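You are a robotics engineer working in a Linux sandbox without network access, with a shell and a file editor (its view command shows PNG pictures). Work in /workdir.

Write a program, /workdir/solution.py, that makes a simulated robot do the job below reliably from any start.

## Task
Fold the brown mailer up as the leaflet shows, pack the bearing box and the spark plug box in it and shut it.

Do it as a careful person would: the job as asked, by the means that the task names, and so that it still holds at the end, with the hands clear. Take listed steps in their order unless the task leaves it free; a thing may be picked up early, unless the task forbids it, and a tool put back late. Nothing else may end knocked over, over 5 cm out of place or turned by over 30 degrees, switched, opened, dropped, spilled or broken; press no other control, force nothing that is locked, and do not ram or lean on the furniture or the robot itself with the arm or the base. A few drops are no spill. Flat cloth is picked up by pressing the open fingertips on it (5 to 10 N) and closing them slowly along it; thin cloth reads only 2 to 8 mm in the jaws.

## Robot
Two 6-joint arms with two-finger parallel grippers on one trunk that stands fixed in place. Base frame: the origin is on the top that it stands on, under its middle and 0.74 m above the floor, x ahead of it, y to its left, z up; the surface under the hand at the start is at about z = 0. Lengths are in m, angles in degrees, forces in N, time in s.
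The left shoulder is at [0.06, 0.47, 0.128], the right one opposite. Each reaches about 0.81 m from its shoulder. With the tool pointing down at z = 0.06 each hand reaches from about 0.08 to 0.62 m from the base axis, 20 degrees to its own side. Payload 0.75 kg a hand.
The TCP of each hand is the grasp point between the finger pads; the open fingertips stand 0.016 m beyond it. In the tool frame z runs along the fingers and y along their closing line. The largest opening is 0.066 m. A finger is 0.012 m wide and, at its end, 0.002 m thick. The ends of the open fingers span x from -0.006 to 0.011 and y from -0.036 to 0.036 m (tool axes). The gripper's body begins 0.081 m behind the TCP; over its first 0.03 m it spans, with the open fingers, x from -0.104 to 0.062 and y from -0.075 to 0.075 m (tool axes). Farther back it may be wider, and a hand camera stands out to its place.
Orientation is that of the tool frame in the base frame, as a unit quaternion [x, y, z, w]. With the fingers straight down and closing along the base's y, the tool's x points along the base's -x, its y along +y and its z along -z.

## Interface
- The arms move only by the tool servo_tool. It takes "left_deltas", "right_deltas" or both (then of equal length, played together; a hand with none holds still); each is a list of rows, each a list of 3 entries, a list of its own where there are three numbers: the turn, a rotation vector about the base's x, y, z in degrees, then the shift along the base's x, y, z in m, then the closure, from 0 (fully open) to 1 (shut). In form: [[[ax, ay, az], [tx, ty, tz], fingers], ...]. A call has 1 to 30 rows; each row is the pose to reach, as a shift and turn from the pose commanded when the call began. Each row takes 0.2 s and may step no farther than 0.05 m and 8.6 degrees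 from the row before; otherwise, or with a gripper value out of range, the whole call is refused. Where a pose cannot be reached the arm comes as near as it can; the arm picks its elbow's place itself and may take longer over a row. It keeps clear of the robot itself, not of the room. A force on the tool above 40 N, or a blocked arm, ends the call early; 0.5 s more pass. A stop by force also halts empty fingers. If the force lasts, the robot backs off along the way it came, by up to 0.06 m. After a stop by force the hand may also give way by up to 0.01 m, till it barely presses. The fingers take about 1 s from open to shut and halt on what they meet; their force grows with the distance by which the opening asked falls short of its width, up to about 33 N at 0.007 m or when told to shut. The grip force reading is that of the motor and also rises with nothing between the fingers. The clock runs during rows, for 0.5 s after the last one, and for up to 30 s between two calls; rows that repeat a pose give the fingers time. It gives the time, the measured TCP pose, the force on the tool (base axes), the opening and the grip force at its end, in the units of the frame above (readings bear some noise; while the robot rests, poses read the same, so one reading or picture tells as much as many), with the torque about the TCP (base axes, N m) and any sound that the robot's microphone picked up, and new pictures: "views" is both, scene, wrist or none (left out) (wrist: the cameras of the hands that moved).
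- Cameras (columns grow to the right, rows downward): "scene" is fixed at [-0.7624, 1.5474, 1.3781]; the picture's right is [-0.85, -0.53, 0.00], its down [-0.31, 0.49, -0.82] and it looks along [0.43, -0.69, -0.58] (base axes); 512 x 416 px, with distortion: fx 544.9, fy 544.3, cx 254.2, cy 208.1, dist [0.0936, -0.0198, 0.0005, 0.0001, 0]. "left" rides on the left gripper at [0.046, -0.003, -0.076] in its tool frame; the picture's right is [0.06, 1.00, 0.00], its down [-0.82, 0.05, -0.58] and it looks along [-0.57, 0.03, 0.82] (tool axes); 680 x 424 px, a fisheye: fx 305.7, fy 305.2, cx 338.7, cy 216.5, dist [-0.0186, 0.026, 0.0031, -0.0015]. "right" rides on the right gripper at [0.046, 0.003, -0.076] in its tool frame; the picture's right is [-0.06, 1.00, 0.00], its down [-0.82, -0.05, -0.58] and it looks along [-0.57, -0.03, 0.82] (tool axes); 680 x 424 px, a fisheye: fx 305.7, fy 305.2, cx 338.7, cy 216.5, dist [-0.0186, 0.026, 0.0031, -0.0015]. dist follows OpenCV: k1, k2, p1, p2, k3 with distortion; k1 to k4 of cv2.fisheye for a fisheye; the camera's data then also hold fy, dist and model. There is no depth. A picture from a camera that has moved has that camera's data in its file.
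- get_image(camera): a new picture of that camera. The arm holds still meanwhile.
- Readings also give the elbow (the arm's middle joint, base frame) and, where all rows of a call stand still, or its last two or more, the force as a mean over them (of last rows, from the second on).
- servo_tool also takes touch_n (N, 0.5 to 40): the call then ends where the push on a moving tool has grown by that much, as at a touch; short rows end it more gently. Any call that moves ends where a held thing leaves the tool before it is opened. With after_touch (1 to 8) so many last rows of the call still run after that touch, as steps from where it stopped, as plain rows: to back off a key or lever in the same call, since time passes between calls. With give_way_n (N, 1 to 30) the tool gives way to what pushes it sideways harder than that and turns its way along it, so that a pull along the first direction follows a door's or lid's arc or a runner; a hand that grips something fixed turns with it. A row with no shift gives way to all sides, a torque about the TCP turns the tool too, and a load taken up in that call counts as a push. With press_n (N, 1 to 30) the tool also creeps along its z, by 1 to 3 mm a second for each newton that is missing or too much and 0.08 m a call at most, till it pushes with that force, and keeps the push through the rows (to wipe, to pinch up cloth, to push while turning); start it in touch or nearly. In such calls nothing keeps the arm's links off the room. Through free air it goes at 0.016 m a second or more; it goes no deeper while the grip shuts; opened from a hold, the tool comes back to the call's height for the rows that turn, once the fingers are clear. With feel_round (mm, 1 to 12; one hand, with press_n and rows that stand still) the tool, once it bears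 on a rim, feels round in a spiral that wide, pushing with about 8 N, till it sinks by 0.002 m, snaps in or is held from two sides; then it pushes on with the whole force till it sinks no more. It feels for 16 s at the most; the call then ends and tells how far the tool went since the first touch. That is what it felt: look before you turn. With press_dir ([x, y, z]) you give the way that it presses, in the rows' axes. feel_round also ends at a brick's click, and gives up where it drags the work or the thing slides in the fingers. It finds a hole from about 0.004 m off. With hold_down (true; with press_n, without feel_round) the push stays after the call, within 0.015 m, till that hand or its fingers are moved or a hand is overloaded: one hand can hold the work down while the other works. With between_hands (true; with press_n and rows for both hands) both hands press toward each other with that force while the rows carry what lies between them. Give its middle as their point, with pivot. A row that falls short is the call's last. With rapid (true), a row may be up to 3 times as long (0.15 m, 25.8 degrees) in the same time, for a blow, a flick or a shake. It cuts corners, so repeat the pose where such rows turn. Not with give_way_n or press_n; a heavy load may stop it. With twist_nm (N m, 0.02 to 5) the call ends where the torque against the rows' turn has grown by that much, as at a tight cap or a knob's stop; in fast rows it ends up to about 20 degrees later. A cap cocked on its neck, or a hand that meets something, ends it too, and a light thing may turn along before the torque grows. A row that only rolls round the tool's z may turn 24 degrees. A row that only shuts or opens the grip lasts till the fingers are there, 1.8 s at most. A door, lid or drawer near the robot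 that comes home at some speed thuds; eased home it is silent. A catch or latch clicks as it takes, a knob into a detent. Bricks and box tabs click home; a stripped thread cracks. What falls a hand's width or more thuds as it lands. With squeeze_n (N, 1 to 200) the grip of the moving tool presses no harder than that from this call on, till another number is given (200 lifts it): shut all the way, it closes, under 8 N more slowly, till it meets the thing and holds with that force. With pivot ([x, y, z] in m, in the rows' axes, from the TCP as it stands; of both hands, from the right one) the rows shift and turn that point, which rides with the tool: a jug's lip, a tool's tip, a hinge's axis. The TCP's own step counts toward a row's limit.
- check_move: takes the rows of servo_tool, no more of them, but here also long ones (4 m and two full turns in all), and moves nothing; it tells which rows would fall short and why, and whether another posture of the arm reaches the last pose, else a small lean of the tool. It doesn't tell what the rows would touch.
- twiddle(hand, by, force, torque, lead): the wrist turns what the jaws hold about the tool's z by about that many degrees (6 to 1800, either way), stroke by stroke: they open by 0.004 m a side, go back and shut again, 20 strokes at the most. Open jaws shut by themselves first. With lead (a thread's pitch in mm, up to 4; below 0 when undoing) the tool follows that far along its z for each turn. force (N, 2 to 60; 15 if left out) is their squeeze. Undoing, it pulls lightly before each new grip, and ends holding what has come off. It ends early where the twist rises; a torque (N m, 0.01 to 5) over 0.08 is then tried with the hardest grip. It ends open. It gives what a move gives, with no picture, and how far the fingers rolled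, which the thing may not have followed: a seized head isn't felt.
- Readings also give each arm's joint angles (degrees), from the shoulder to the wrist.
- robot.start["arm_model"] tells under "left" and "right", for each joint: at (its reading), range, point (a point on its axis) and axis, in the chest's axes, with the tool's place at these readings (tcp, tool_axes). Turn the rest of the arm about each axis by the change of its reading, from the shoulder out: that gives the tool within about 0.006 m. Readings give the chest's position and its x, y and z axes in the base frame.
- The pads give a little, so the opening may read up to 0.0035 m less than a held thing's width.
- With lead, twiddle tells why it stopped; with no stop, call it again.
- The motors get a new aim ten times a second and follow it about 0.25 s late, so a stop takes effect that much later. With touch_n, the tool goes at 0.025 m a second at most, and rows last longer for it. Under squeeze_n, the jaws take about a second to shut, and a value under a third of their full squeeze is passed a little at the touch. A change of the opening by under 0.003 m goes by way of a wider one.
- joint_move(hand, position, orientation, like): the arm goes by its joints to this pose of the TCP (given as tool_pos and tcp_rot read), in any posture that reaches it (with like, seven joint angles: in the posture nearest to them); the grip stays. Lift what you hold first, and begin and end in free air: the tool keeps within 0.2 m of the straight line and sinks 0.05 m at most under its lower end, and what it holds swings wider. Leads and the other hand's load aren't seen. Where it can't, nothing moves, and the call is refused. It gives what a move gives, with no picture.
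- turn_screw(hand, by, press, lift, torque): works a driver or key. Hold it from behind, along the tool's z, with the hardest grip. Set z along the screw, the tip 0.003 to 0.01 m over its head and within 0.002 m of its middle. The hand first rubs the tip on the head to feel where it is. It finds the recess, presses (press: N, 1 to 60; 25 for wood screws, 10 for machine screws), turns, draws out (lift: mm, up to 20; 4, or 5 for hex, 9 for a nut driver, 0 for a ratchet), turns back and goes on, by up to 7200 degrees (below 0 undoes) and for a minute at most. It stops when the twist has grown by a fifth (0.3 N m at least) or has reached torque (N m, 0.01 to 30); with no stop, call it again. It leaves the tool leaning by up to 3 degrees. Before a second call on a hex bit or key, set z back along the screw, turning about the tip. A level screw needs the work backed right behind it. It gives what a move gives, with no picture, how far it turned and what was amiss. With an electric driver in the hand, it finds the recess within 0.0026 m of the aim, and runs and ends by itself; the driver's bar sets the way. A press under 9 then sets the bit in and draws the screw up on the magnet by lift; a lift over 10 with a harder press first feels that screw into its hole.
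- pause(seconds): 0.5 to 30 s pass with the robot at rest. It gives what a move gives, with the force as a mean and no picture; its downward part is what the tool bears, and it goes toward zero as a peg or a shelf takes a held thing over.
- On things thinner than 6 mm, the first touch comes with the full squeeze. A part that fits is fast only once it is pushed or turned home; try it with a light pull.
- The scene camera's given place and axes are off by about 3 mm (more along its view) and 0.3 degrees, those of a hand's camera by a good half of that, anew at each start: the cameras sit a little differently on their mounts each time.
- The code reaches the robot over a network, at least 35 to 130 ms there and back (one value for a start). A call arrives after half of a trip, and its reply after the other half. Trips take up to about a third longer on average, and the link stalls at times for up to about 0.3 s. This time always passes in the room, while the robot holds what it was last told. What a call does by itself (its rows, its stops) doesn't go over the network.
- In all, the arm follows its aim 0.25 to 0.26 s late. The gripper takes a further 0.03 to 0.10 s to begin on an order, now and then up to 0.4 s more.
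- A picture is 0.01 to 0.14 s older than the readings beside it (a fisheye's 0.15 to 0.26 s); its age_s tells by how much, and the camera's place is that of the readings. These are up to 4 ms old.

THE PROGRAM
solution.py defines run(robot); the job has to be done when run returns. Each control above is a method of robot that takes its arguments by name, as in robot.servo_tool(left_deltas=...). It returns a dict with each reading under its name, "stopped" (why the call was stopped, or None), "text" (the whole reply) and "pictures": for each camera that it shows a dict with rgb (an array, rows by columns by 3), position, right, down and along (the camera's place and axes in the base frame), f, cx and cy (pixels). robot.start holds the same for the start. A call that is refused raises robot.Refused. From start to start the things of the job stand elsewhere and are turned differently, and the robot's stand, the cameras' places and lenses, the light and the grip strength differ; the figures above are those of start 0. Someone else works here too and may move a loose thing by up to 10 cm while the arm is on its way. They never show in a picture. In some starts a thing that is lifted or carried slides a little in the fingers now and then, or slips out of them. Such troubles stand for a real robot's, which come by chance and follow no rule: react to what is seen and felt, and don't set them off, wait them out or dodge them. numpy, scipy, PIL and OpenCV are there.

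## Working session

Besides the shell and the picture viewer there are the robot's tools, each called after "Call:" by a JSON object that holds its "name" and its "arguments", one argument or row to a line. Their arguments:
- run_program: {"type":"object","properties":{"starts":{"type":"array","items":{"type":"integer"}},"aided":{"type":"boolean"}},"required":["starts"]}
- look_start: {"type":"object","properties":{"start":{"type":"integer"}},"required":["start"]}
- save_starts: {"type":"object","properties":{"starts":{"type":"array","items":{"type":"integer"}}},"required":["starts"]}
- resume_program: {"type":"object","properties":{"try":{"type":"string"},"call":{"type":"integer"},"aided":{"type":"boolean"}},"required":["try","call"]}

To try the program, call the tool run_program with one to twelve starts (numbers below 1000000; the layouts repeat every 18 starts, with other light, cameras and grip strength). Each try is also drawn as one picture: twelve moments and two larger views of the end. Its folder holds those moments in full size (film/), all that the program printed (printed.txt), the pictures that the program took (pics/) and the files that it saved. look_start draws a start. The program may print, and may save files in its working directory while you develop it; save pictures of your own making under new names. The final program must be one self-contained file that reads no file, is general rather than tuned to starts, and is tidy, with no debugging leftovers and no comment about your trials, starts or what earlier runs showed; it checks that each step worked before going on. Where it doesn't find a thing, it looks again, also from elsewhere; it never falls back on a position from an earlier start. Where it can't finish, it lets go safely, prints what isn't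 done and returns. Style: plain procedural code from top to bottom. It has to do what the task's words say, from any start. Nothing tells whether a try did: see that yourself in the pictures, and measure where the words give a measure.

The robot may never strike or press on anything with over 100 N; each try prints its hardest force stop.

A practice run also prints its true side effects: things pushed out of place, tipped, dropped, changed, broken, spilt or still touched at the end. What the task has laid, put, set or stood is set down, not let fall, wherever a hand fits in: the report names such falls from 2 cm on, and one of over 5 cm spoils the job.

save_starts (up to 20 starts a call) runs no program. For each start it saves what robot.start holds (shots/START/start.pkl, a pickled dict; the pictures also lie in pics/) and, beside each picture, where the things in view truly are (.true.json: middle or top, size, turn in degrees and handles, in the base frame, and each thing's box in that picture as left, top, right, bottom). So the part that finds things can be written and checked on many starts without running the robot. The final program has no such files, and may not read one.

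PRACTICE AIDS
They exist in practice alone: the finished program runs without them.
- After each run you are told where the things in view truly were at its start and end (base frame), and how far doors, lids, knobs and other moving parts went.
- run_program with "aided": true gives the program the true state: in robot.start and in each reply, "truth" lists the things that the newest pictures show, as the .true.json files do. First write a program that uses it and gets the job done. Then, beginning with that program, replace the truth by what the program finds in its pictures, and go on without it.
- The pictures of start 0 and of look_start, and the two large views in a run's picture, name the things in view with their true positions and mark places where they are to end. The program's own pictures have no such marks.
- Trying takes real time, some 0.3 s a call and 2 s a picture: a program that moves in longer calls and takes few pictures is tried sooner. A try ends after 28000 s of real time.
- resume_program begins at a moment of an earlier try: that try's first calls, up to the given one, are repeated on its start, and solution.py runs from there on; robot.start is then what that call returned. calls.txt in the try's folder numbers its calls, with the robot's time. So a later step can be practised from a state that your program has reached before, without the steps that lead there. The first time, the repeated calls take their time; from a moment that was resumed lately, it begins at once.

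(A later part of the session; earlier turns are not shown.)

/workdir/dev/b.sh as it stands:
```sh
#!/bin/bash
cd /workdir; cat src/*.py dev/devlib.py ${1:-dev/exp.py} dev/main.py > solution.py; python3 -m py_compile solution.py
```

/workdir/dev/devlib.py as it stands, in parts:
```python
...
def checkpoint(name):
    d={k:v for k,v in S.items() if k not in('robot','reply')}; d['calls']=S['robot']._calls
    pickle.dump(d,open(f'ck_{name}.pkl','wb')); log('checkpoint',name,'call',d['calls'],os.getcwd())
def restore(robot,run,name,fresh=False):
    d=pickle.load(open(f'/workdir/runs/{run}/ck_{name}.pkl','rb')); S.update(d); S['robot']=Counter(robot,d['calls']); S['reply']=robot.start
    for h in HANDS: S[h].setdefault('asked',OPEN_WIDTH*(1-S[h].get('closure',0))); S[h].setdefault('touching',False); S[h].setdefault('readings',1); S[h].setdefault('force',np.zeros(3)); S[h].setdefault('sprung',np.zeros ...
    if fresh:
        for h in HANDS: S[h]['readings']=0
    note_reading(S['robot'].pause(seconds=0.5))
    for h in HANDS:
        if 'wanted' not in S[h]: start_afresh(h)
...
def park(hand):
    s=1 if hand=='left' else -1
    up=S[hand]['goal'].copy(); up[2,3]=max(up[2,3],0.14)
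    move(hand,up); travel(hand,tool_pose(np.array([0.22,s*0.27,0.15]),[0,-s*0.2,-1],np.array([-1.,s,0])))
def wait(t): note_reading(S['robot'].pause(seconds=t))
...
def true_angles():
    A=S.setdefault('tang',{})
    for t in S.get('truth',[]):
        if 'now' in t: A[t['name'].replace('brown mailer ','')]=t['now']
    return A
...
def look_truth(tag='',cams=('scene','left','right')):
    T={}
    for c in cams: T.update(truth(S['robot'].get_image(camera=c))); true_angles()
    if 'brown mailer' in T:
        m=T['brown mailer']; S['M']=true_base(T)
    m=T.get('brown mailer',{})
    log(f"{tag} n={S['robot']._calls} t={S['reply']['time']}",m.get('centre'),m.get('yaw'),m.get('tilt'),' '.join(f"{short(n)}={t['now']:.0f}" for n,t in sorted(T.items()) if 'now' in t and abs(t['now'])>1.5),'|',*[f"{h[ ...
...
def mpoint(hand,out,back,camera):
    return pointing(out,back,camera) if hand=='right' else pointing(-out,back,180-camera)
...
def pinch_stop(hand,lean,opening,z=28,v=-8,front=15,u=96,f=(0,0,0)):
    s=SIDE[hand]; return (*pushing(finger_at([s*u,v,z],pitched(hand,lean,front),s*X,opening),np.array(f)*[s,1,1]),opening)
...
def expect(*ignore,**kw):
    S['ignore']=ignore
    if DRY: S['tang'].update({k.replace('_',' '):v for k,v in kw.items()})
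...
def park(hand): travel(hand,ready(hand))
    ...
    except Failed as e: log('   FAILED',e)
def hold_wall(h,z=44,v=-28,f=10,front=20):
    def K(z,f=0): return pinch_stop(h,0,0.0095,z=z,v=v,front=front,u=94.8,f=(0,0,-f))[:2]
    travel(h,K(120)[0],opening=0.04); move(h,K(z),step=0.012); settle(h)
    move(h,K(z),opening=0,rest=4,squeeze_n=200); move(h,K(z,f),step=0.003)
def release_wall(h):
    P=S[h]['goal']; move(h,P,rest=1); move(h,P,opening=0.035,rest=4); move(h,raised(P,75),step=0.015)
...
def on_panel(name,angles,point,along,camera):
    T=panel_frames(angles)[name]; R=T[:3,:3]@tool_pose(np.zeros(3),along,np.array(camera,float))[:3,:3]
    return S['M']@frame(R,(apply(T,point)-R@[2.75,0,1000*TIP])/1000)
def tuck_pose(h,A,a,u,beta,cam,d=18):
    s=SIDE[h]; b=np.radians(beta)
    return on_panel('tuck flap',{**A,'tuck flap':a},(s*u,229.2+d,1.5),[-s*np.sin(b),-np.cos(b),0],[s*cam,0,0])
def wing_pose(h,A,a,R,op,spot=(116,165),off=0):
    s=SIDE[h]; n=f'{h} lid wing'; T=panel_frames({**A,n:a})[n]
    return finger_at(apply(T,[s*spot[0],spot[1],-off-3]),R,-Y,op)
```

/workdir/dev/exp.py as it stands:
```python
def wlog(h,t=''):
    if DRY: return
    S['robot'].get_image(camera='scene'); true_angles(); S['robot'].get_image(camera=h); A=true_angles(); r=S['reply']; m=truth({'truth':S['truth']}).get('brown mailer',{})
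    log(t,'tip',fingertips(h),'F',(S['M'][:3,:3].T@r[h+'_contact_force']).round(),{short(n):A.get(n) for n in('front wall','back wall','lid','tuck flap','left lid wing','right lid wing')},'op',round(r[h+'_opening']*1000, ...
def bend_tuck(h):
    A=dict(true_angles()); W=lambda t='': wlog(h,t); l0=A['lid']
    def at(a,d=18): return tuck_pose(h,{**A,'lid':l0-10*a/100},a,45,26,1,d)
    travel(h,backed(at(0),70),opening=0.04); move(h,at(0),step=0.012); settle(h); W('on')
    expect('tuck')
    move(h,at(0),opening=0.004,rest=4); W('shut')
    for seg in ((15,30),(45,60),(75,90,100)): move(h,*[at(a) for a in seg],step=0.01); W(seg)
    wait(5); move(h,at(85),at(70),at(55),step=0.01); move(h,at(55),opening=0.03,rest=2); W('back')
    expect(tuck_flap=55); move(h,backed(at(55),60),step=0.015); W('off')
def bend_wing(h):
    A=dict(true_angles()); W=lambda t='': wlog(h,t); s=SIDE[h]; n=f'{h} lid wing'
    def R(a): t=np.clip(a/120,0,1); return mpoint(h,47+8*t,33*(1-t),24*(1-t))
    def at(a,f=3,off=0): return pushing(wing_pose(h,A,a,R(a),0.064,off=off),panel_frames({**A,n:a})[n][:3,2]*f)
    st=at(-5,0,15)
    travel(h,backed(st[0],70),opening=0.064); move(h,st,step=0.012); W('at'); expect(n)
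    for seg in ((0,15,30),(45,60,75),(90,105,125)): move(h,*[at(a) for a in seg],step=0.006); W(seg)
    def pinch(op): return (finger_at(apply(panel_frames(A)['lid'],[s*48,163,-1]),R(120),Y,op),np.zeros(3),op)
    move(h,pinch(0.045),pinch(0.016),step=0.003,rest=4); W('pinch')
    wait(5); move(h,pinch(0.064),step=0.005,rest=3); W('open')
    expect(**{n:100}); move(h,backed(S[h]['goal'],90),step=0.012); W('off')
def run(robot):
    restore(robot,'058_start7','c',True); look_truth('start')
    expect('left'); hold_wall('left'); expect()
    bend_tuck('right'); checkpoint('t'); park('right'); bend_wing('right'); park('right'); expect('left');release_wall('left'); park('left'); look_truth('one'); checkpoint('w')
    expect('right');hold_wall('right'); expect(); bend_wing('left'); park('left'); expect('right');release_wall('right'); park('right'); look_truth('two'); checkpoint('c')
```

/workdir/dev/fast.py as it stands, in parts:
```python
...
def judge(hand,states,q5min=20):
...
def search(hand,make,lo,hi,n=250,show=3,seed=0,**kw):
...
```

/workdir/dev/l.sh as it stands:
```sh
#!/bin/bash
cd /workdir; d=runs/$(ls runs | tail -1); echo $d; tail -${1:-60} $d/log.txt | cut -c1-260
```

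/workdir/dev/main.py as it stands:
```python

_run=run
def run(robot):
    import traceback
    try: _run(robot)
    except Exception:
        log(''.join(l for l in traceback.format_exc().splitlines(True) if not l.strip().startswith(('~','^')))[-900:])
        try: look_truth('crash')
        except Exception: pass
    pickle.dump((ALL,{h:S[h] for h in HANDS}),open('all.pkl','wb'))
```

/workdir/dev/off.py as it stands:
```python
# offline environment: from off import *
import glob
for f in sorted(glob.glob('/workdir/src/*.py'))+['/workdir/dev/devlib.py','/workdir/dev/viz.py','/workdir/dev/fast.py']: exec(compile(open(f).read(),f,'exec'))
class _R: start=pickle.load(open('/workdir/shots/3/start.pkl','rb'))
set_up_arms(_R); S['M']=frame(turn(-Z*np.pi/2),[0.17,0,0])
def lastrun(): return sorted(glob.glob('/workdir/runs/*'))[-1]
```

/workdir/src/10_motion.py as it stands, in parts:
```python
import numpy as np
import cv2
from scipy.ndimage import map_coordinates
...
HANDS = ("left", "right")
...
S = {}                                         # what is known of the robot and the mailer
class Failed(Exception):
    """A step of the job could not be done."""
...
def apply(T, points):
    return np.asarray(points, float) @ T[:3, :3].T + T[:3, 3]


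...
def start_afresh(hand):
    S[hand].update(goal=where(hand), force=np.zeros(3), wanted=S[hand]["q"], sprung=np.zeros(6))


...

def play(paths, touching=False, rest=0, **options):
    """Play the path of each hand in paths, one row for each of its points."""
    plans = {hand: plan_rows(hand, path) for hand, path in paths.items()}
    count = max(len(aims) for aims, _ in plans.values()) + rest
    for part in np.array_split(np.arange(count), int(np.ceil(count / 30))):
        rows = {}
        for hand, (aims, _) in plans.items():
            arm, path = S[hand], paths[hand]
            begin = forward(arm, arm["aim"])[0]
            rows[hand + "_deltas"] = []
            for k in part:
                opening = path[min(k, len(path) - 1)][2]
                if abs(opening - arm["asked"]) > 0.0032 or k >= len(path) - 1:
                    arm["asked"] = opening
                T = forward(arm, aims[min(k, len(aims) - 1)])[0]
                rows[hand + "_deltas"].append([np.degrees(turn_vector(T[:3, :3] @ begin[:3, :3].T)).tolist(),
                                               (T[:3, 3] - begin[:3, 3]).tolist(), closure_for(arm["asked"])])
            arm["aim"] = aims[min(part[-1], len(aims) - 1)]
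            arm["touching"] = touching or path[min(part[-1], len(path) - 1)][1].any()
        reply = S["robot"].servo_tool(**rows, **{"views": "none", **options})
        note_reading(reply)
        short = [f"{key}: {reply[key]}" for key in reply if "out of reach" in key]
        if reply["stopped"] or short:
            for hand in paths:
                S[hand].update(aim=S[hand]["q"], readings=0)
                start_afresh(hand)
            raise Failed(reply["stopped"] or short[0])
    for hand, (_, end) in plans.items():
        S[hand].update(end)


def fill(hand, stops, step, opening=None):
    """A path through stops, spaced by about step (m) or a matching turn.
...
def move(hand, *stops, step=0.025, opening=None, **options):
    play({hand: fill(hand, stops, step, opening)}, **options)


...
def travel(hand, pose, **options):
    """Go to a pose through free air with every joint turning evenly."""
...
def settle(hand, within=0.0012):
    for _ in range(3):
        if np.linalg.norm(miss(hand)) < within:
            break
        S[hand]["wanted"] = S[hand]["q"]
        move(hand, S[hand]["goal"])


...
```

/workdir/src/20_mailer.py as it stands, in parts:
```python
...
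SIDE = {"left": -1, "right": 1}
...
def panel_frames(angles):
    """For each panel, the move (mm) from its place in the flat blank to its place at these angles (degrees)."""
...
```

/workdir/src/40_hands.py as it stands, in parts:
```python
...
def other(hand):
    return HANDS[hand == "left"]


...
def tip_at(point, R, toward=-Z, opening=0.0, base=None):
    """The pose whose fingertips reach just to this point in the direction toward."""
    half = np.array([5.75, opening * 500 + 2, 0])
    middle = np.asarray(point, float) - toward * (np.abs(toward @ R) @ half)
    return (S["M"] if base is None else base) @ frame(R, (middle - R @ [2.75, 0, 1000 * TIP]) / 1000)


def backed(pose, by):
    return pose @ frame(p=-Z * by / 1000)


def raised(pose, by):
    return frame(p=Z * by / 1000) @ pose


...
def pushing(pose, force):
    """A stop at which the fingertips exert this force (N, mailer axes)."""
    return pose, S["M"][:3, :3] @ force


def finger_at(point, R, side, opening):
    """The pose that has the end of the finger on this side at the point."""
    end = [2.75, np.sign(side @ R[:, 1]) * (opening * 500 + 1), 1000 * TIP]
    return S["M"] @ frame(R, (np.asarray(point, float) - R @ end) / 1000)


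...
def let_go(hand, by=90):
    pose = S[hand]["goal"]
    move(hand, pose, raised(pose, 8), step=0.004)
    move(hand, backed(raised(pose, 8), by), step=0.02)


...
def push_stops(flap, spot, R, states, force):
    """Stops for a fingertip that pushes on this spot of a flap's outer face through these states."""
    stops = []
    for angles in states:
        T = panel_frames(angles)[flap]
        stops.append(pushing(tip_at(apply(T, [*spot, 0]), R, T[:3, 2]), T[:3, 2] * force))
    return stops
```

```bash
cd /workdir; dev/l.sh | sed "s/[{}':,]//g"
```

```text
runs/059_start7
start n=634 t=1070.5 [0.258 0.008 0.002] -94.0 0 bw=84 fw=85 lfe=90 liw=98 llw=6 low=90 lwt=81 lid=11 rbe=90 rfe=90 riw=95 row=90 rwt=84 | l[ 0.3 -0.   0.3] r[2.4 2.  7. ]
on tip [ 45.   51.  191.1] F [-2.  3.  4.] fw 85.4 bw 84.3 lid 11.1 tf -0.3 llw 6.1 rlw 0.7 op 40.3 0.0 [0.259 0.005 0.002] -94.0
shut tip [ 44.8  50.5 191.1] F [-0.  0. -1.] fw 85.4 bw 84.3 lid 12.3 tf -0.3 llw 6.1 rlw 0.7 op 5.2 0.1 [0.259 0.005 0.002] -94.0
(15 30) tip [ 44.5  45.7 181.9] F [-2. -2.  1.] fw 85.4 bw 84.3 lid 14.1 tf 15.6 llw 6.1 rlw 0.7 op 4.4 4.2 [0.259 0.005 0.002] -94.0
(45 60) tip [ 43.9  43.9 180.5] F [ 2. -2.  1.] fw 85.4 bw 84.2 lid 12.9 tf 43.0 llw 6.1 rlw 0.7 op 5.2 6.1 [0.259 0.005 0.002] -93.0
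(75 90 100) tip [ 44.5  50.  172.5] F [ 5. -2.  2.] fw 85.4 bw 83.8 lid 8.4 tf 85.9 llw 6.1 rlw 0.7 op 4.4 3.8 [0.259 0.005 0.002] -93.0
Traceback (most recent call last)
  File "solution.py" line 677 in run
    try _run(robot)
  File "solution.py" line 671 in run
    bend_tuck(right); checkpoint(t); park(right); bend_wing(right); park(right); expect(left);release_wall(left); park(left); look_truth(one); checkpoint(w)
  File "solution.py" line 655 in bend_tuck
    wait(5); move(hat(85)at(70)at(55)step=0.01); move(hat(55)opening=0.03rest=2); W(back)
  File "solution.py" line 229 in move
    play(hand fill(hand stops step opening) **options)
  File "solution.py" line 207 in play
    raise Failed(reply["stopped"] or short[0])
<run_path>.Failed stopped in row 3 (right hand) the held thing left the tool; the commanded pose is now the measured one

crash n=660 t=1106.8 [0.26 0.004 0.003] -93.0 1 bw=84 fw=85 lbe=90 lfe=90 liw=99 llw=6 low=90 lwt=81 lid=9 rbe=89 riw=95 rwt=84 tf=82 | l[0.6 0.1 0.7] r[0. 0. 0.]
```

```bash
cd /workdir; python3 - <<'E'
import pickle
for r,h,rng in (('057','right',range(574,590)),('059','left',range(636,660))):
    A,_=pickle.load(open(f'runs/{r}_start7/all.pkl','rb'))
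    for c,k,kw,o in A:
        if c in rng and k!='get_image': print(r,c,[x for x in kw if 'delt' in x],o[h+'_contact_force'],o[h+'_tool_pos'],(o['stopped'] or '')[:30])
E
```

```text
057 574 [] [-0.7, -1.2, 12.2] [0.2146, -0.0871, 0.0596] 
057 575 ['left_deltas'] [0.0, -1.3, 12.9] [0.2146, -0.0871, 0.0596] 
057 577 ['left_deltas'] [-1.4, -1.6, 12.8] [0.2146, -0.0871, 0.0596] 
057 579 ['left_deltas'] [-1.7, -1.3, 0.1] [0.2147, -0.0871, 0.0597] stopped in row 4 (left hand): 
057 581 ['left_deltas'] [-1.1, -2.0, -0.4] [0.2154, -0.0878, 0.0596] stopped in row 6 (left hand): 
057 583 ['left_deltas'] [-0.5, -3.0, 0.0] [0.2164, -0.0892, 0.0595] stopped in row 3 (left hand): 
057 585 ['left_deltas'] [0.0, -1.5, 0.2] [0.2164, -0.0891, 0.0596] 
057 587 ['left_deltas'] [0.0, -1.6, -0.7] [0.2164, -0.089, 0.0597] 
057 588 ['left_deltas'] [-0.4, -1.2, 0.4] [0.2164, -0.089, 0.0598] 
059 636 ['left_deltas'] [-0.6, 2.8, -0.6] [0.2348, 0.1016, 0.0621] 
059 637 ['left_deltas'] [-0.3, 1.2, -0.7] [0.2349, 0.1015, 0.0621] 
059 638 ['left_deltas'] [0.1, 0.9, 13.2] [0.2349, 0.1017, 0.0621] 
059 639 ['right_deltas'] [1.5, -1.1, 13.4] [0.2349, 0.1017, 0.0621] 
059 640 ['right_deltas'] [0.7, -1.1, 13.2] [0.2349, 0.1016, 0.0621] 
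059 641 ['right_deltas'] [0.5, -2.0, 13.5] [0.2349, 0.1016, 0.0621] 
059 644 ['right_deltas'] [1.3, -1.3, 12.5] [0.2349, 0.1016, 0.0621] 
059 647 ['right_deltas'] [0.4, -1.5, 12.9] [0.2348, 0.1017, 0.0621] 
059 650 ['right_deltas'] [1.2, -1.5, 12.8] [0.2348, 0.1016, 0.0621] 
059 653 ['right_deltas'] [1.8, -0.9, 12.2] [0.2349, 0.1016, 0.062] 
059 656 [] [1.4, -1.1, 12.2] [0.2349, 0.1016, 0.062] 
059 657 ['right_deltas'] [-0.7, -0.1, 1.2] [0.2352, 0.1012, 0.0621] stopped in row 3 (right hand):
```

```bash
cd /workdir; python3 - <<'E'
s=open('src/10_motion.py').read()
old=s[s.index("        short = [f\"{key}"):s.index("    for hand, (_, end) in plans.items():")]
new='''        trouble = reply["stopped"] or next((f"{key}: {reply[key]}" for key in reply if "out of reach" in key), None)
        if trouble:
            take_up_again(paths)
            if "left the tool" not in trouble or carrying:
                raise Failed(trouble)
            done = part[0] + int(re.search(r"row (\\d+)", trouble).group(1))
            remains = {hand: fill(hand, path[min(done, len(path) - 1):], 0.025) for hand, path in paths.items()}
            return play(remains, rest=rest, **options)
'''
s=s.replace(old,new)
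s=s.replace('def play(paths, touching=False, rest=0, **options):\n    """Play the path of each hand in paths, one row for each of its points."""','''def take_up_again(moved):
    """A stop makes both arms slack. Start from where they are, and let a hand that held the work press again."""
    holds = {hand: (S[hand]["goal"], S[hand]["force"]) for hand in HANDS if hand not in moved and S[hand]["force"].any()}
    for hand in HANDS:
        S[hand].update(aim=S[hand]["q"], readings=0)
        start_afresh(hand)
    for hand, hold in holds.items():
        move(hand, hold)


def play(paths, carrying=False, rest=0, **options):
    """Play the path of each hand in paths, one row for each of its points.
    Card that slides out from between the fingers stops a call; unless a thing is carried, the path goes on."""''')
s=s.replace('arm["touching"] = touching or path','arm["touching"] = carrying or path')
s=s.replace('import numpy as np\n','import re\n\nimport numpy as np\n',1)
open('src/10_motion.py','w').write(s)
s=open('dev/exp.py').read()
s=s.replace("((15,30),(45,60),(75,90,100))","((15,30,45,60,75,90,100),)").replace("wait(5); move(h,at(85),at(70),at(55),step=0.01);","wait(5); move(h,at(85),at(70),at(55),step=0.01,opening=0.012);")
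open('dev/exp.py','w').write(s)
E
dev/b.sh
```

```text
(no output)
```

Call:
{"name": "resume_program", "arguments": {
  "try": "runs/058_start7",
  "call": 630,
  "aided": true
}}

```text
start 7: the program ran to its end; ended at 1232 s after 99 calls; force stops 0; side effects: none; picture: runs/060_start7/film.png
truly, at the start (base frame, m): brown mailer middle [0.175, 0.055, 0.002], turned 107.0 degrees; bearing box middle [0.296, 0.347, 0.009], turned -43.0 degrees; brown mailer inside top [0.171, 0.053, 0.003], turned 107.0 degrees; spark plug box middle [0.167, -0.367, 0.011], turned 121.0 degrees; brown mailer left front ear middle [0.291, -0.03, 0.002], turned to -0.0 degrees (shut 90.0, open 0.0); brown mailer left wall top middle [0.222, -0.098, 0.002], turned to 0.0 degrees (shut 90.0, open 0.0); brown mailer left inner wall middle [0.232, -0.131, 0.002], turned to 0.0 degrees (shut 90.0, open 0.0); brown mailer left outer wall middle [0.211, -0.065, 0.002], turned to -0.0 degrees (shut 90.0, open 0.0); brown mailer right front ear middle [0.224, 0.19, 0.002], turned to -0.0 degrees (shut 90.0, open 0.0); brown mailer front wall middle [0.259, 0.08, 0.002], turned to 0.0 degrees (shut 90.0, open 0.0); brown mailer left back ear middle [0.126, -0.081, 0.002], turned to 0.0 degrees (shut 90.0, open 0.0); brown mailer right wall top middle [0.128, 0.207, 0.002], turned to 0.0 degrees (shut 90.0, open 0.0); brown mailer right outer wall middle [0.138, 0.174, 0.002], turned to -0.0 degrees (shut 90.0, open 0.0); brown mailer right inner wall middle [0.118, 0.24, 0.002], turned to 0.0 degrees (shut 90.0, open 0.0); brown mailer back wall middle [0.09, 0.029, 0.002], turned to -0.0 degrees (shut 90.0, open 0.0); brown mailer left lid wing middle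 [0.038, -0.097, 0.002], turned to 0.0 degrees (shut 90.0, open 0.0)
truly, at the end (base frame, m): bearing box middle [0.296, 0.347, 0.009], turned -43.0 degrees; spark plug box middle [0.167, -0.367, 0.011], turned 121.0 degrees; brown mailer left lid wing middle [0.212, 0.155, 0.117], turned to 9.9 degrees (shut 90.0, open 0.0); brown mailer left wall top middle [0.181, 0.128, 0.065], turned to 83.0 degrees (shut 90.0, open 0.0); brown mailer left outer wall middle [0.18, 0.131, 0.033], turned to 89.6 degrees (shut 90.0, open 0.0); brown mailer lid middle [0.252, 0.057, 0.118], turned to 12.9 degrees (shut 90.0, open 0.0); brown mailer tuck flap middle [0.217, 0.045, 0.186], turned to 42.0 degrees (shut 90.0, open 0.0); brown mailer right lid wing middle [0.287, -0.042, 0.118], turned to 1.0 degrees (shut 90.0, open 0.0); brown mailer back wall middle [0.265, 0.062, 0.033], turned to 91.2 degrees (shut 90.0, open 0.0); brown mailer right outer wall middle [0.245, -0.045, 0.033], turned to 89.6 degrees (shut 90.0, open 0.0); brown mailer right inner wall middle [0.242, -0.038, 0.034], turned to 94.0 degrees (shut 90.0, open 0.0); brown mailer front wall middle [0.157, 0.023, 0.033], turned to 85.3 degrees (shut 90.0, open 0.0)
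truly, parts that move: brown mailer left front ear turns from 90 (shut) to 0 (open) degrees: -0 at the start, -0 to 89.6 on the way, 89.5 at the end; brown mailer left wall top turns from 90 (shut) to 0 (open) degrees: 0 at the start, 0 to 84 on the way, 83 at the end; brown mailer left inner wall turns from 90 (shut) to 0 (open) degrees: 0 at the start, 0 to 99.4 on the way, 96.3 at the end; brown mailer left outer wall turns from 90 (shut) to 0 (open) degrees: -0 at the start, -0 to 90.1 on the way, 89.6 at the end; brown mailer right front ear turns from 90 (shut) to 0 (open) degrees: -0 at the start, -0 to 89.5 on the way, 89.5 at the end; brown mailer front wall turns from 90 (shut) to 0 (open) degrees: 0 at the start, 0 to 85.4 on the way, 85.3 at the end; brown mailer left back ear turns from 90 (shut) to 0 (open) degrees: 0 at the start, 0 to 89.5 on the way, 89.5 at the end; brown mailer right wall top turns from 90 (shut) to 0 (open) degrees: 0 at the start, 0 to 85.6 on the way, 85.4 at the end
```

```bash
cd /workdir; dev/l.sh | sed "s/[{}':,]//g"
```

```text
runs/060_start7
start n=634 t=1070.5 [0.258 0.008 0.002] -94.0 0 bw=84 fw=85 lfe=90 liw=98 llw=6 low=90 lwt=81 lid=11 riw=95 row=90 | l[ 0.3 -0.1  0.3] r[2.5 1.9 7.1]
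on tip [ 45.8  50.  190.8] F [ 4. -4. -2.] fw 85.4 bw 84.3 lid 11.1 tf -0.3 llw 6.1 rlw 0.7 op 40.3 0.1 [0.259 0.005 0.002] -94.0
shut tip [ 45.6  50.5 191. ] F [ 5. -3. -3.] fw 85.4 bw 84.3 lid 12.4 tf -0.3 llw 6.1 rlw 0.7 op 5.2 0.1 [0.259 0.005 0.002] -94.0
(15 30 45 60 75 90 100) tip [ 44.4  51.  172.8] F [ 5. -1.  2.] fw 85.4 bw 83.6 lid 8.2 tf 85.8 llw 6.1 rlw 0.7 op 4.8 2.9 [0.259 0.005 0.002] -93.0
back tip [ 45.5  48.  178.5] F [ 0. -1. -5.] fw 85.4 bw 83.5 lid 14.1 tf 49.1 llw 6.1 rlw 0.7 op 30.0 0.1 [0.259 0.005 0.002] -93.0
off tip [ 72.3   3.6 210.2] F [ 1.  1. -3.] fw 85.4 bw 83.5 lid 14.1 tf 49.1 llw 6.1 rlw 0.7 op 30.0 0.1 [0.259 0.005 0.002] -93.0
checkpoint t call 660 /workdir/runs/060_start7
at tip [102.3 110.2 107. ] F [ 4. -5. -1.] fw 85.4 bw 83.5 lid 14.1 tf 49.1 llw 6.2 rlw 0.7 op 63.6 0.0 [0.259 0.005 0.002] -93.0
(0 15 30) tip [104.7  75.   99.2] F [ 1.  3. -3.] fw 85.4 bw 86.9 lid 22.4 tf 49.0 llw 6.2 rlw 10.6 op 63.6 0.0 [0.257 0.005 0.002] -95.0
(45 60 75) tip [ 92.1  64.  104.3] F [2. 8. 0.] fw 85.4 bw 91.2 lid 27.3 tf 48.9 llw 6.2 rlw 10.6 op 63.3 0.0 [0.255 0.004 0.002] -96.0
(90 105 125) tip [ 68.6  67.5 108.8] F [3. 3. 0.] fw 85.4 bw 91.2 lid 29.0 tf 48.1 llw 4.6 rlw 9.4 op 63.3 0.0 [0.254 0.005 0.002] -96.0
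pinch tip [ 48.8  52.1 108.6] F [ 1.  0. -1.] fw 85.4 bw 91.2 lid 22.1 tf 39.4 llw 6.0 rlw 3.5 op 16.3 0.0 None None
open tip [ 53.9  41.1 106.3] F [ 6. 10. -1.] fw 85.4 bw 91.2 lid 34.8 tf 36.1 llw 3.5 rlw 1.6 op 63.3 0.0 [0.241 0.001 0.003] -103.0
off tip [122.3  26.6 156.5] F [-4. -0. -2.] fw 85.4 bw 91.2 lid 16.1 tf 39.8 llw 6.1 rlw 1.1 op 64.4 0.0 [0.25 0.003 0.002] -97.0
one n=692 t=1167.2 [0.257 0.004 0.002] -95.0 0 bw=91 fw=85 lfe=90 liw=96 llw=6 low=90 lwt=83 lid=15 riw=94 row=90 rwt=86 tf=40 | l[-0.5 -0.3  0.2] r[0.1 0.5 0. ]
checkpoint w call 692 /workdir/runs/060_start7
at tip [-101.3   91.1  108.8] F [1. 3. 1.] fw 85.4 bw 91.2 lid 17.4 tf 44.2 llw 6.1 rlw 1.0 op 63.6 0.0 [0.254 0.037 0.002] -103.0
(0 15 30) tip [-102.7   54.6   94.5] F [ 2.  5. -2.] fw 85.4 bw 91.2 lid 18.1 tf 44.2 llw 9.8 rlw 1.0 op 63.6 0.2 [0.238 0.036 0.002] -95.0
(45 60 75) tip [-89.2  41.2  93.4] F [ 3.  6. -2.] fw 85.4 bw 91.2 lid 17.7 tf 44.2 llw 9.8 rlw 1.0 op 63.6 0.0 [0.224 0.029 0.002] -91.0
(90 105 125) tip [-67.4  46.6  96. ] F [-2. -0. -2.] fw 85.4 bw 91.2 lid 17.7 tf 44.2 llw 10.0 rlw 1.0 op 63.6 0.1 [0.22 0.03 0.002] -90.0
pinch tip [-49.1  32.8 104. ] F [-1. -2. -1.] fw 85.4 bw 91.2 lid 17.7 tf 44.2 llw 10.0 rlw 1.0 op 15.5 0.2 [0.206 0.033 0.002] -82.0
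open tip [-49.8  10.7 102.3] F [-1. -3. -3.] fw 85.4 bw 91.2 lid 18.1 tf 44.2 llw 9.9 rlw 1.0 op 64.0 0.1 [0.197 0.034 0.002] -78.0
off tip [-121.5    8.8  154.3] F [ 1. -1. -5.] fw 85.4 bw 91.2 lid 17.7 tf 44.2 llw 9.9 rlw 1.0 op 64.0 0.2 [0.197 0.034 0.002] -78.0
two n=729 t=1231.3 [0.212 0.043 0.002] -70.0 0 bw=91 fw=85 lbe=90 lfe=90 liw=96 llw=10 low=90 lwt=83 lid=13 riw=94 row=90 rwt=85 tf=42 | l[-0.6 -0.1  0.8] r[0.2 0.1 0.3]
checkpoint c call 729 /workdir/runs/060_start7
```

```bash
cd /workdir; cat >> dev/devlib.py <<'E'
def wing_grasp(h,A,a,beta,cam,spot=(112,183)):
    s=SIDE[h]; b=np.radians(beta); n=f'{h} lid wing'
    return on_panel(n,{**A,n:a},(s*spot[0],spot[1],1.5),[-s*np.sin(b),-np.cos(b),0],[s*cam,0,0])
E
cd dev; cat > t17.py <<'E'
from off import *
S.update({k:v for k,v in pickle.load(open('/workdir/runs/058_start7/ck_c.pkl','rb')).items()}); A=dict(S['tang']); A['lid']=0
hold=lambda h:pinch_stop(h,0,0.0095,z=44,v=-25,front=16,u=94.8)[0]
h='right'
for cam in (1,-1):
  for b in (15,30,45,60):
    print(cam,b,*judge(h,[(wing_grasp(h,A,a,b,cam),0.004,{**A,'right lid wing':-60},hold('left'),0.009) for a in (0,30,60,85,115)])[0:2][0],end=' ')
    Q=judge(h,[(wing_grasp(h,A,a,b,cam),0.004,{**A,'right lid wing':-60},hold('left'),0.009) for a in (0,30,60,85,115)])[1]; print(Q[0],Q[-1])
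A['right lid wing']=A['left lid wing']=102
for top in (90,100):
  search(h,lambda u,b:[(tuck_pose(h,A,a,u,b,1),0.004,{**A,'tuck flap':-60},hold('left'),0.009) for a in (0,30,60,top)],[0,0],[55,55],n=40,show=2)
  search(h,lambda u,b:[(tuck_pose(h,A,a,u,b,1),0.004,{**A,'tuck flap':-60},tip_at((-91,-10,66),mpoint('left',35,0,0)),0.04) for a in (0,30,60,top)],[0,0],[55,55],n=40,show=2)
E
time python3 t17.py
```

```text
1 15 -2.913421630859375 rail/tuck flap [ 48.  12.  92.  15.  68. -42.] [ 64.  25.  71. -10.  87.  94.]
1 30 11.587501525878906 rail/tuck flap [ 43.   6. 105.  30.  54. -56.] [ 70.  26.  72. -24.  88. 101.]
1 45 5.122029113769531 wrist/wrist* [ 39.   3. 116.  54.  45. -79.] [ 76.  29.  73. -38.  92. 108.]
1 60 -492.42277344527713 reach [  34.    3.  125.   84.   46. -110.] [ 80.  34.  74. 130. -96. -67.]
-1 15 -437.8114082809089 reach [ 48.  11.  93.  15.  67. 138.] [ 65.  25.  71. -10.  87. 174.]
-1 30 -470.34032238269793 reach [ 43.   6. 106.  30.  53. 123.] [ 71.  26.  72. -24.  88. 174.]
-1 45 -500.2160523146067 reach [ 38.   3. 117.  55.  44.  99.] [ 77.  29.  74. -38.  91. 174.]
-1 60 -3210.2144081796037 reach [ 34.   4. 126.  85.  46.  69.] [ 81.  34.  74. -50.  96. -66.]
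5.8 finger+1/right lid wing [47. 12.] [ 53.  25.  60.  11.  88. -32.] [ 85.  22. 107. -94.  76.  40.]
5.7 finger+1/right lid wing [41. 15.] [ 53.  24.  62.  13.  84. -33.] [ 84.  21. 108. -96.  74.  41.]
13.2 root+1/right lid wing [25. 12.] [ 54.  30.  52.  11.  91. -30.] [ 85.  25. 101. -93.  76.  37.]
12.1 root+1/right lid wing [33. 10.] [ 54.  30.  52.  10.  93. -30.] [ 85.  25. 101. -92.  78.  37.]
3.8 root+1/right lid wing [ 7. 35.] [ 51.  17.  78.  27.  60. -42.] [  79.   22.  117. -126.   67.   55.]
3.5 bracket/rail* [ 6. 34.] [ 51.  18.  77.  26.  62. -41.] [  80.   22.  116. -125.   68.   54.]
17.6 root+1/right lid wing [ 4. 21.] [ 54.  27.  59.  16.  80. -32.] [  84.   28.  105. -110.   76.   45.]
17.5 bracket/bracket* [ 3. 20.] [ 54.  28.  57.  15.  81. -31.] [  84.   29.  104. -109.   77.   44.]
real	0m4.077s
user	0m7.422s
sys	0m0.299s
```

```bash
cd /workdir/dev; cat > t17.py <<'E'
from off import *
S.update({k:v for k,v in pickle.load(open('/workdir/runs/058_start7/ck_c.pkl','rb')).items()}); A=dict(S['tang'])
A['right lid wing']=A['left lid wing']=100
h='left'
ST=[{**A,'lid':l,'tuck flap':a} for l,a in ((11,45),(12,70),(20,95),(40,100),(58,100),(73,97))]
hold=tip_at((91,-10,66),mpoint('right',35,0,0),opening=0.04)
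def mk(o,b,c,o2,b2,c2,u):
    out=[]
    for k,a in enumerate(ST):
        t=k/5; R=mpoint(h,o+(o2-o)*t,b+(b2-b)*t,c+(c2-c)*t); out.append((push_stops('tuck flap',(u,256),R,[a],0)[0][0],0,a,hold,0.04))
    return out
for c in (0,90,180,-90):
    search(h,mk,[0,-20,c-45,0,-60,c-45,0],[40,20,c+45,40,-25,c+45,30],n=60,show=1)
def mk2(o,b,c,v): return [(tip_at((91,v,66),mpoint('right',o,b,c),opening=0.04),0.04,{**a,'right wall top':0,'right inner wall':0,'right outer wall':0},None,0) for a in ST+[{**A,'lid':96,'tuck flap':85}]]
for c in (0,180): search('right',mk2,[20,0,c,-25],[50,0,c,10],n=16,show=2)
E
time python3 t17.py
```

```text
20.8 finger-1/bracket* [ 22.  20. -12.  37. -50.  -3.  15.] [ 53.  33.  49.  28.  93. -23.] [ 89.  16. 113. -79.  42.  45.]
19.2 rail/bracket* [ 33.  19.  72.  17. -32. 111.   7.] [  51.   22.   70.   35.   77. -126.] [ 85.  16. 102. -39.  47. -96.]
15.8 rail/bracket* [ 37.  18. 175.  12. -33. 214.   6.] [ 50.  20.  76.  38.  71. 139.] [ 85.  18.  99. -39.  53. 161.]
25.3 root+1/tuck flap [ 24.   3. -55.  35. -60. -67.   4.] [57. 20. 69. 17. 73. 17.] [ 93.  20. 112. -82.  55. 122.]
18.9 straight [50.  0.  0.  0.] [  51.    3.  132.   89.   26. -113.] [  51.    3.  132.   89.   26. -113.]
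18.7 straight [50.  0.  0. -1.] [  51.    3.  132.   89.   26. -113.] [  51.    3.  132.   89.   26. -113.]
17.0 root+1/right lid wing [ 36.   0. 180. -24.] [ 59.   2. 126.  40.  25. 120.] [ 59.   2. 126.  40.  25. 120.]
16.8 root+1/right lid wing [ 36.   0. 180. -25.] [ 59.   1. 126.  40.  25. 120.] [ 59.   1. 126.  40.  25. 120.]
real	0m8.156s
user	0m15.563s
sys	0m0.539s
```

```bash
cd /workdir; python3 - <<'E'
s=open('dev/exp.py').read()
s=s[:s.index('def bend_tuck')]+'''def bend_tuck(h):
    A=dict(true_angles()); W=lambda t='': wlog(h,t); l0=A['lid']
    def at(a,d=18): return tuck_pose(h,{**A,'lid':l0+(90-A['back wall']-l0-3)*min(a/60,1)},a,38,14,1,d)
    travel(h,backed(at(0),70),opening=0.04); move(h,at(0),step=0.012); settle(h)
    expect('tuck')
    move(h,at(0),opening=0.004,rest=4)
    move(h,*[at(a) for a in (15,30,45,60,75,90,100)],step=0.01); W('bent')
    wait(5); move(h,at(85),at(70),at(55),step=0.01,opening=0.012); move(h,at(55),opening=0.03,rest=2)
    expect(tuck_flap=55); move(h,backed(at(55),60),step=0.015); W('off')
def bend_wing(h):
    A=dict(true_angles()); W=lambda t='': wlog(h,t); s=SIDE[h]; n=f'{h} lid wing'; l0=A['lid']; a0=A[n]
    def at(a): return wing_grasp(h,{**A,'lid':l0+(90-A['back wall']-l0-6)*min((a-a0)/30,1)},a,30,1)
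    travel(h,backed(at(a0),70),opening=0.04); move(h,at(a0),step=0.012); settle(h)
    expect(n,lid=0)
    move(h,at(a0),opening=0.004,rest=4)
    move(h,*[at(a) for a in (20,35,50,65,80,95,115)],step=0.01); W('bent')
    wait(3); move(h,at(95),at(80),at(65),step=0.01,opening=0.012); move(h,at(65),opening=0.03,rest=2)
    expect(**{n:60}); move(h,backed(at(65),70),step=0.015); W('off')
def flatten_wing(h):
    A=dict(true_angles()); W=lambda t='': wlog(h,t); s=SIDE[h]; n=f'{h} lid wing'
    R=mpoint(h,55,5,0)
    def at(a,f=3,off=0): return pushing(wing_pose(h,A,a,R,0.064,(120,175),off),panel_frames({**A,n:a})[n][:3,2]*f)
    st=at(A[n],0,15)
    travel(h,backed(st[0],70),opening=0.064); move(h,st,step=0.012); W('at'); expect(n)
    for seg in ((65,75,90),(105,125)): move(h,*[at(a) for a in seg],step=0.006); W(seg)
    def pinch(op): return (finger_at(apply(panel_frames(A)['lid'],[s*46,172,-1]),R,Y,op),np.zeros(3),op)
    move(h,pinch(0.045),pinch(0.016),step=0.003,rest=4); W('pinch')
    wait(5); move(h,pinch(0.064),step=0.005,rest=3); W('open')
    move(h,backed(S[h]['goal'],90),step=0.012); expect(**{n:100}); W('off')
def shut(h):
    o=other(h); s=SIDE[h]; A=dict(true_angles()); W=lambda t='': wlog(h,t)
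    expect(o+' wall top',o+' outer',o+' inner',o+' front ear',o+' back ear')
    P=tip_at((-91*s,-8,66),mpoint(o,45,0,0),opening=0.06)
    travel(o,backed(P,60),opening=0.06); move(o,backed(P,10),step=0.012); settle(o); move(o,P,pushing(P,-Z*18),step=0.003); wlog(o,'held')
    def at(l,a,f,off=0):
        t=np.clip(l/70,0,1); R=mpoint(h,24+4*t,3-48*t,-55-7*t); T=panel_frames({**A,'back wall':84,'lid':l,'tuck flap':a})['tuck flap']
        return pushing(tip_at(apply(T,[-30*s,256,-off]),R,T[:3,2]),T[:3,2]*f)
    l0=A['lid']+A['back wall']-84; a0=A['tuck flap']
    travel(h,backed(at(l0,a0,0,15)[0],50),opening=0); move(h,at(l0,a0,0,15),step=0.012); expect('tuck')
    for l,a in ((l0,a0+20),(20,95),(40,100),(58,100),(73,97)):
        move(h,at(l,a,7),step=0.005); W((l,a))
    checkpoint('i')
    expect('tuck',lid=73,tuck_flap=90)
    move(h,at(73,90,0),at(73,80,0,12),step=0.004); W('off')
    R=mpoint(h,20,-5,-60)
    def top(l,f,off=0):
        T=panel_frames({**A,'back wall':84,'lid':l})['lid']; return pushing(tip_at(apply(T,[0,208,-off]),R,T[:3,2]),T[:3,2]*f)
    move(h,raised(S[h]['goal'],70),top(60,0,15),step=0.012); expect('lid')
    for l,f in ((73,3),(85,8),(96,10),(97,15)):
        move(h,top(l,f),step=0.004); W(l)
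    wait(5); move(h,top(96,0),top(96,0,15),top(96,0,60),step=0.005); W('off')
    let_go(o); park(o); park(h)
def run(robot):
    restore(robot,'058_start7','c',True); look_truth('start')
    for h in ('right','left'):
        o=other(h)
        expect(o); hold_wall(o); expect()
        bend_wing(h); park(h); flatten_wing(h); park(h)
        if h=='left': bend_tuck(h); park(h)
        expect(o);release_wall(o); park(o); look_truth(h); checkpoint(h)
    shut('left'); look_truth('shut'); wait(20); look_truth('later'); checkpoint('c')
'''
open('dev/exp.py','w').write(s)
E
sed -i 's/def hold_wall(h,z=44,v=-28,f=10,front=20):/def hold_wall(h,z=44,v=-25,f=10,front=16):/' dev/devlib.py
cd dev && python3 dry.py | cut -c1-150 && cd .. && dev/b.sh
```

```text
r flatten_wing 31 finger-1/lid:5@73 finger-1/tf:5@73 [ 45  10 114  76  36 -96]
r flatten_wing 32 finger-1/lid:5@100 finger-1/tf:5@100 [ 48   7 118  78  34 -96]
r flatten_wing 33 finger-1/lid:4@38 finger-1/tf:6@12 [ 38  -6 123  67  44 -88]
l flatten_wing 31 finger+1/lid:5@73 finger+1/tf:5@73 [ 41  13 110  71  46 -99]
l flatten_wing 32 finger+1/lid:5@100 finger+1/tf:5@100 [ 43  10 114  73  44 -99]
l flatten_wing 33 finger+1/lid:4@38 finger+1/tf:6@12 [ 32  -1 118  64  56 -94]
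l bend_tuck 11 bracket/*rail:-10@100 bracket/*wrist:4@62 root-1/llw:6@100 [  83   24  117 -114   80   52]
l bend_tuck 12 bracket/*rail:-4@10 bracket/*wrist:4@100 root-1/llw:9@10 [ 76   7 103 -59  50   7]
l bend_tuck 12 bracket/*wrist:4@100 [ 76   7 103 -58  50   6]
l bend_tuck 13 bracket/*wrist:7@25 [ 82   1 104 -55  58   5]
l shut 54 finger-1/tf:-3@100 [67 16 95  6 49 31]
l shut 54 finger-1/tf:-8@100 [67 18 97  7 45 31]
l shut 54 finger-1/tf:-8@50 [67 18 97  7 45 31]
l shut 55 finger-1/tf:-8@29 [67 14 91  6 56 33]
```

```bash
cd /workdir; python3 - <<'E'
s=open('dev/exp.py').read()
s=s.replace("        if h=='left': bend_tuck(h); park(h)\n","").replace("a,38,14,1,d)","a,20,15,1,d)")
s=s.replace("wlog(o,'held')\n","wlog(o,'held')\n    bend_tuck(h); park(h); A=dict(true_angles()); checkpoint('t')\n").replace("expect('lid')","expect('lid','tuck')").replace("    expect(o+' wall top'","    expect(o+' wall top'")
s=s.replace("wait(3); move(h,at(95)","wait(3); move(h,at(95)")
open('dev/exp.py','w').write(s)
E
cd dev && python3 dry.py | cut -c1-150 | grep -v flatten; cd .. && dev/b.sh
```

```text
(no output)
```

Call:
{"name": "resume_program", "arguments": {
  "try": "runs/058_start7",
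  "call": 630,
  "aided": true
}}

```text
start 7: the program ran to its end; ended at 1373 s after 168 calls; force stops 0; side effects: none; picture: runs/061_start7/film.png
truly, at the start (base frame, m): brown mailer middle [0.175, 0.055, 0.002], turned 107.0 degrees; bearing box middle [0.296, 0.347, 0.009], turned -43.0 degrees; brown mailer inside top [0.171, 0.053, 0.003], turned 107.0 degrees; spark plug box middle [0.167, -0.367, 0.011], turned 121.0 degrees; brown mailer left front ear middle [0.291, -0.03, 0.002], turned to -0.0 degrees (shut 90.0, open 0.0); brown mailer left wall top middle [0.222, -0.098, 0.002], turned to 0.0 degrees (shut 90.0, open 0.0); brown mailer left inner wall middle [0.232, -0.131, 0.002], turned to 0.0 degrees (shut 90.0, open 0.0); brown mailer left outer wall middle [0.211, -0.065, 0.002], turned to -0.0 degrees (shut 90.0, open 0.0); brown mailer right front ear middle [0.224, 0.19, 0.002], turned to -0.0 degrees (shut 90.0, open 0.0); brown mailer front wall middle [0.259, 0.08, 0.002], turned to 0.0 degrees (shut 90.0, open 0.0); brown mailer left back ear middle [0.126, -0.081, 0.002], turned to 0.0 degrees (shut 90.0, open 0.0); brown mailer right wall top middle [0.128, 0.207, 0.002], turned to 0.0 degrees (shut 90.0, open 0.0); brown mailer right outer wall middle [0.138, 0.174, 0.002], turned to -0.0 degrees (shut 90.0, open 0.0); brown mailer right inner wall middle [0.118, 0.24, 0.002], turned to 0.0 degrees (shut 90.0, open 0.0); brown mailer back wall middle [0.09, 0.029, 0.002], turned to -0.0 degrees (shut 90.0, open 0.0); brown mailer left lid wing middle [0.038, -0.097, 0.002], turned to 0.0 degrees (shut 90.0, open 0.0)
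truly, at the end (base frame, m): brown mailer middle [0.33, 0.012, 0.002], turned -104.0 degrees; bearing box middle [0.296, 0.347, 0.009], turned -43.0 degrees; spark plug box middle [0.167, -0.367, 0.011], turned 121.0 degrees; brown mailer right wall top middle [0.308, -0.075, 0.065], turned to 84.4 degrees (shut 90.0, open 0.0); brown mailer right lid wing middle [0.322, -0.067, 0.095], turned to 96.4 degrees (shut 90.0, open 0.0); brown mailer left wall top middle [0.352, 0.1, 0.065], turned to 81.3 degrees (shut 90.0, open 0.0); brown mailer left lid wing middle [0.361, 0.087, 0.095], turned to 94.1 degrees (shut 90.0, open 0.0); brown mailer right outer wall middle [0.307, -0.078, 0.033], turned to 89.5 degrees (shut 90.0, open 0.0); brown mailer left outer wall middle [0.353, 0.103, 0.033], turned to 89.6 degrees (shut 90.0, open 0.0); brown mailer left inner wall middle [0.351, 0.096, 0.035], turned to 97.9 degrees (shut 90.0, open 0.0); brown mailer tuck flap middle [0.301, 0.02, 0.153], turned to 52.4 degrees (shut 90.0, open 0.0); brown mailer left back ear middle [0.386, 0.091, 0.034], turned to 89.5 degrees (shut 90.0, open 0.0); brown mailer front wall middle [0.273, 0.027, 0.033], turned to 85.2 degrees (shut 90.0, open 0.0); brown mailer lid middle [0.36, 0.005, 0.108], turned to 43.2 degrees (shut 90.0, open 0.0); brown mailer back wall middle [0.388, -0.002, 0.033], turned to 83.5 degrees (shut 90.0, open 0.0)
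truly, parts that move: brown mailer left front ear turns from 90 (shut) to 0 (open) degrees: -0 at the start, -0 to 90 on the way, 89.5 at the end; brown mailer left wall top turns from 90 (shut) to 0 (open) degrees: 0 at the start, 0 to 82 on the way, 81.3 at the end; brown mailer left inner wall turns from 90 (shut) to 0 (open) degrees: 0 at the start, 0 to 99.3 on the way, 97.9 at the end; brown mailer left outer wall turns from 90 (shut) to 0 (open) degrees: -0 at the start, -0 to 90.4 on the way, 89.6 at the end; brown mailer right front ear turns from 90 (shut) to 0 (open) degrees: -0 at the start, -0 to 89.9 on the way, 89.5 at the end; brown mailer front wall turns from 90 (shut) to 0 (open) degrees: 0 at the start, 0 to 85.4 on the way, 85.2 at the end; brown mailer left back ear turns from 90 (shut) to 0 (open) degrees: 0 at the start, 0 to 90 on the way, 89.5 at the end; brown mailer right wall top turns from 90 (shut) to 0 (open) degrees: 0 at the start, 0 to 84.9 on the way, 84.4 at the end
```

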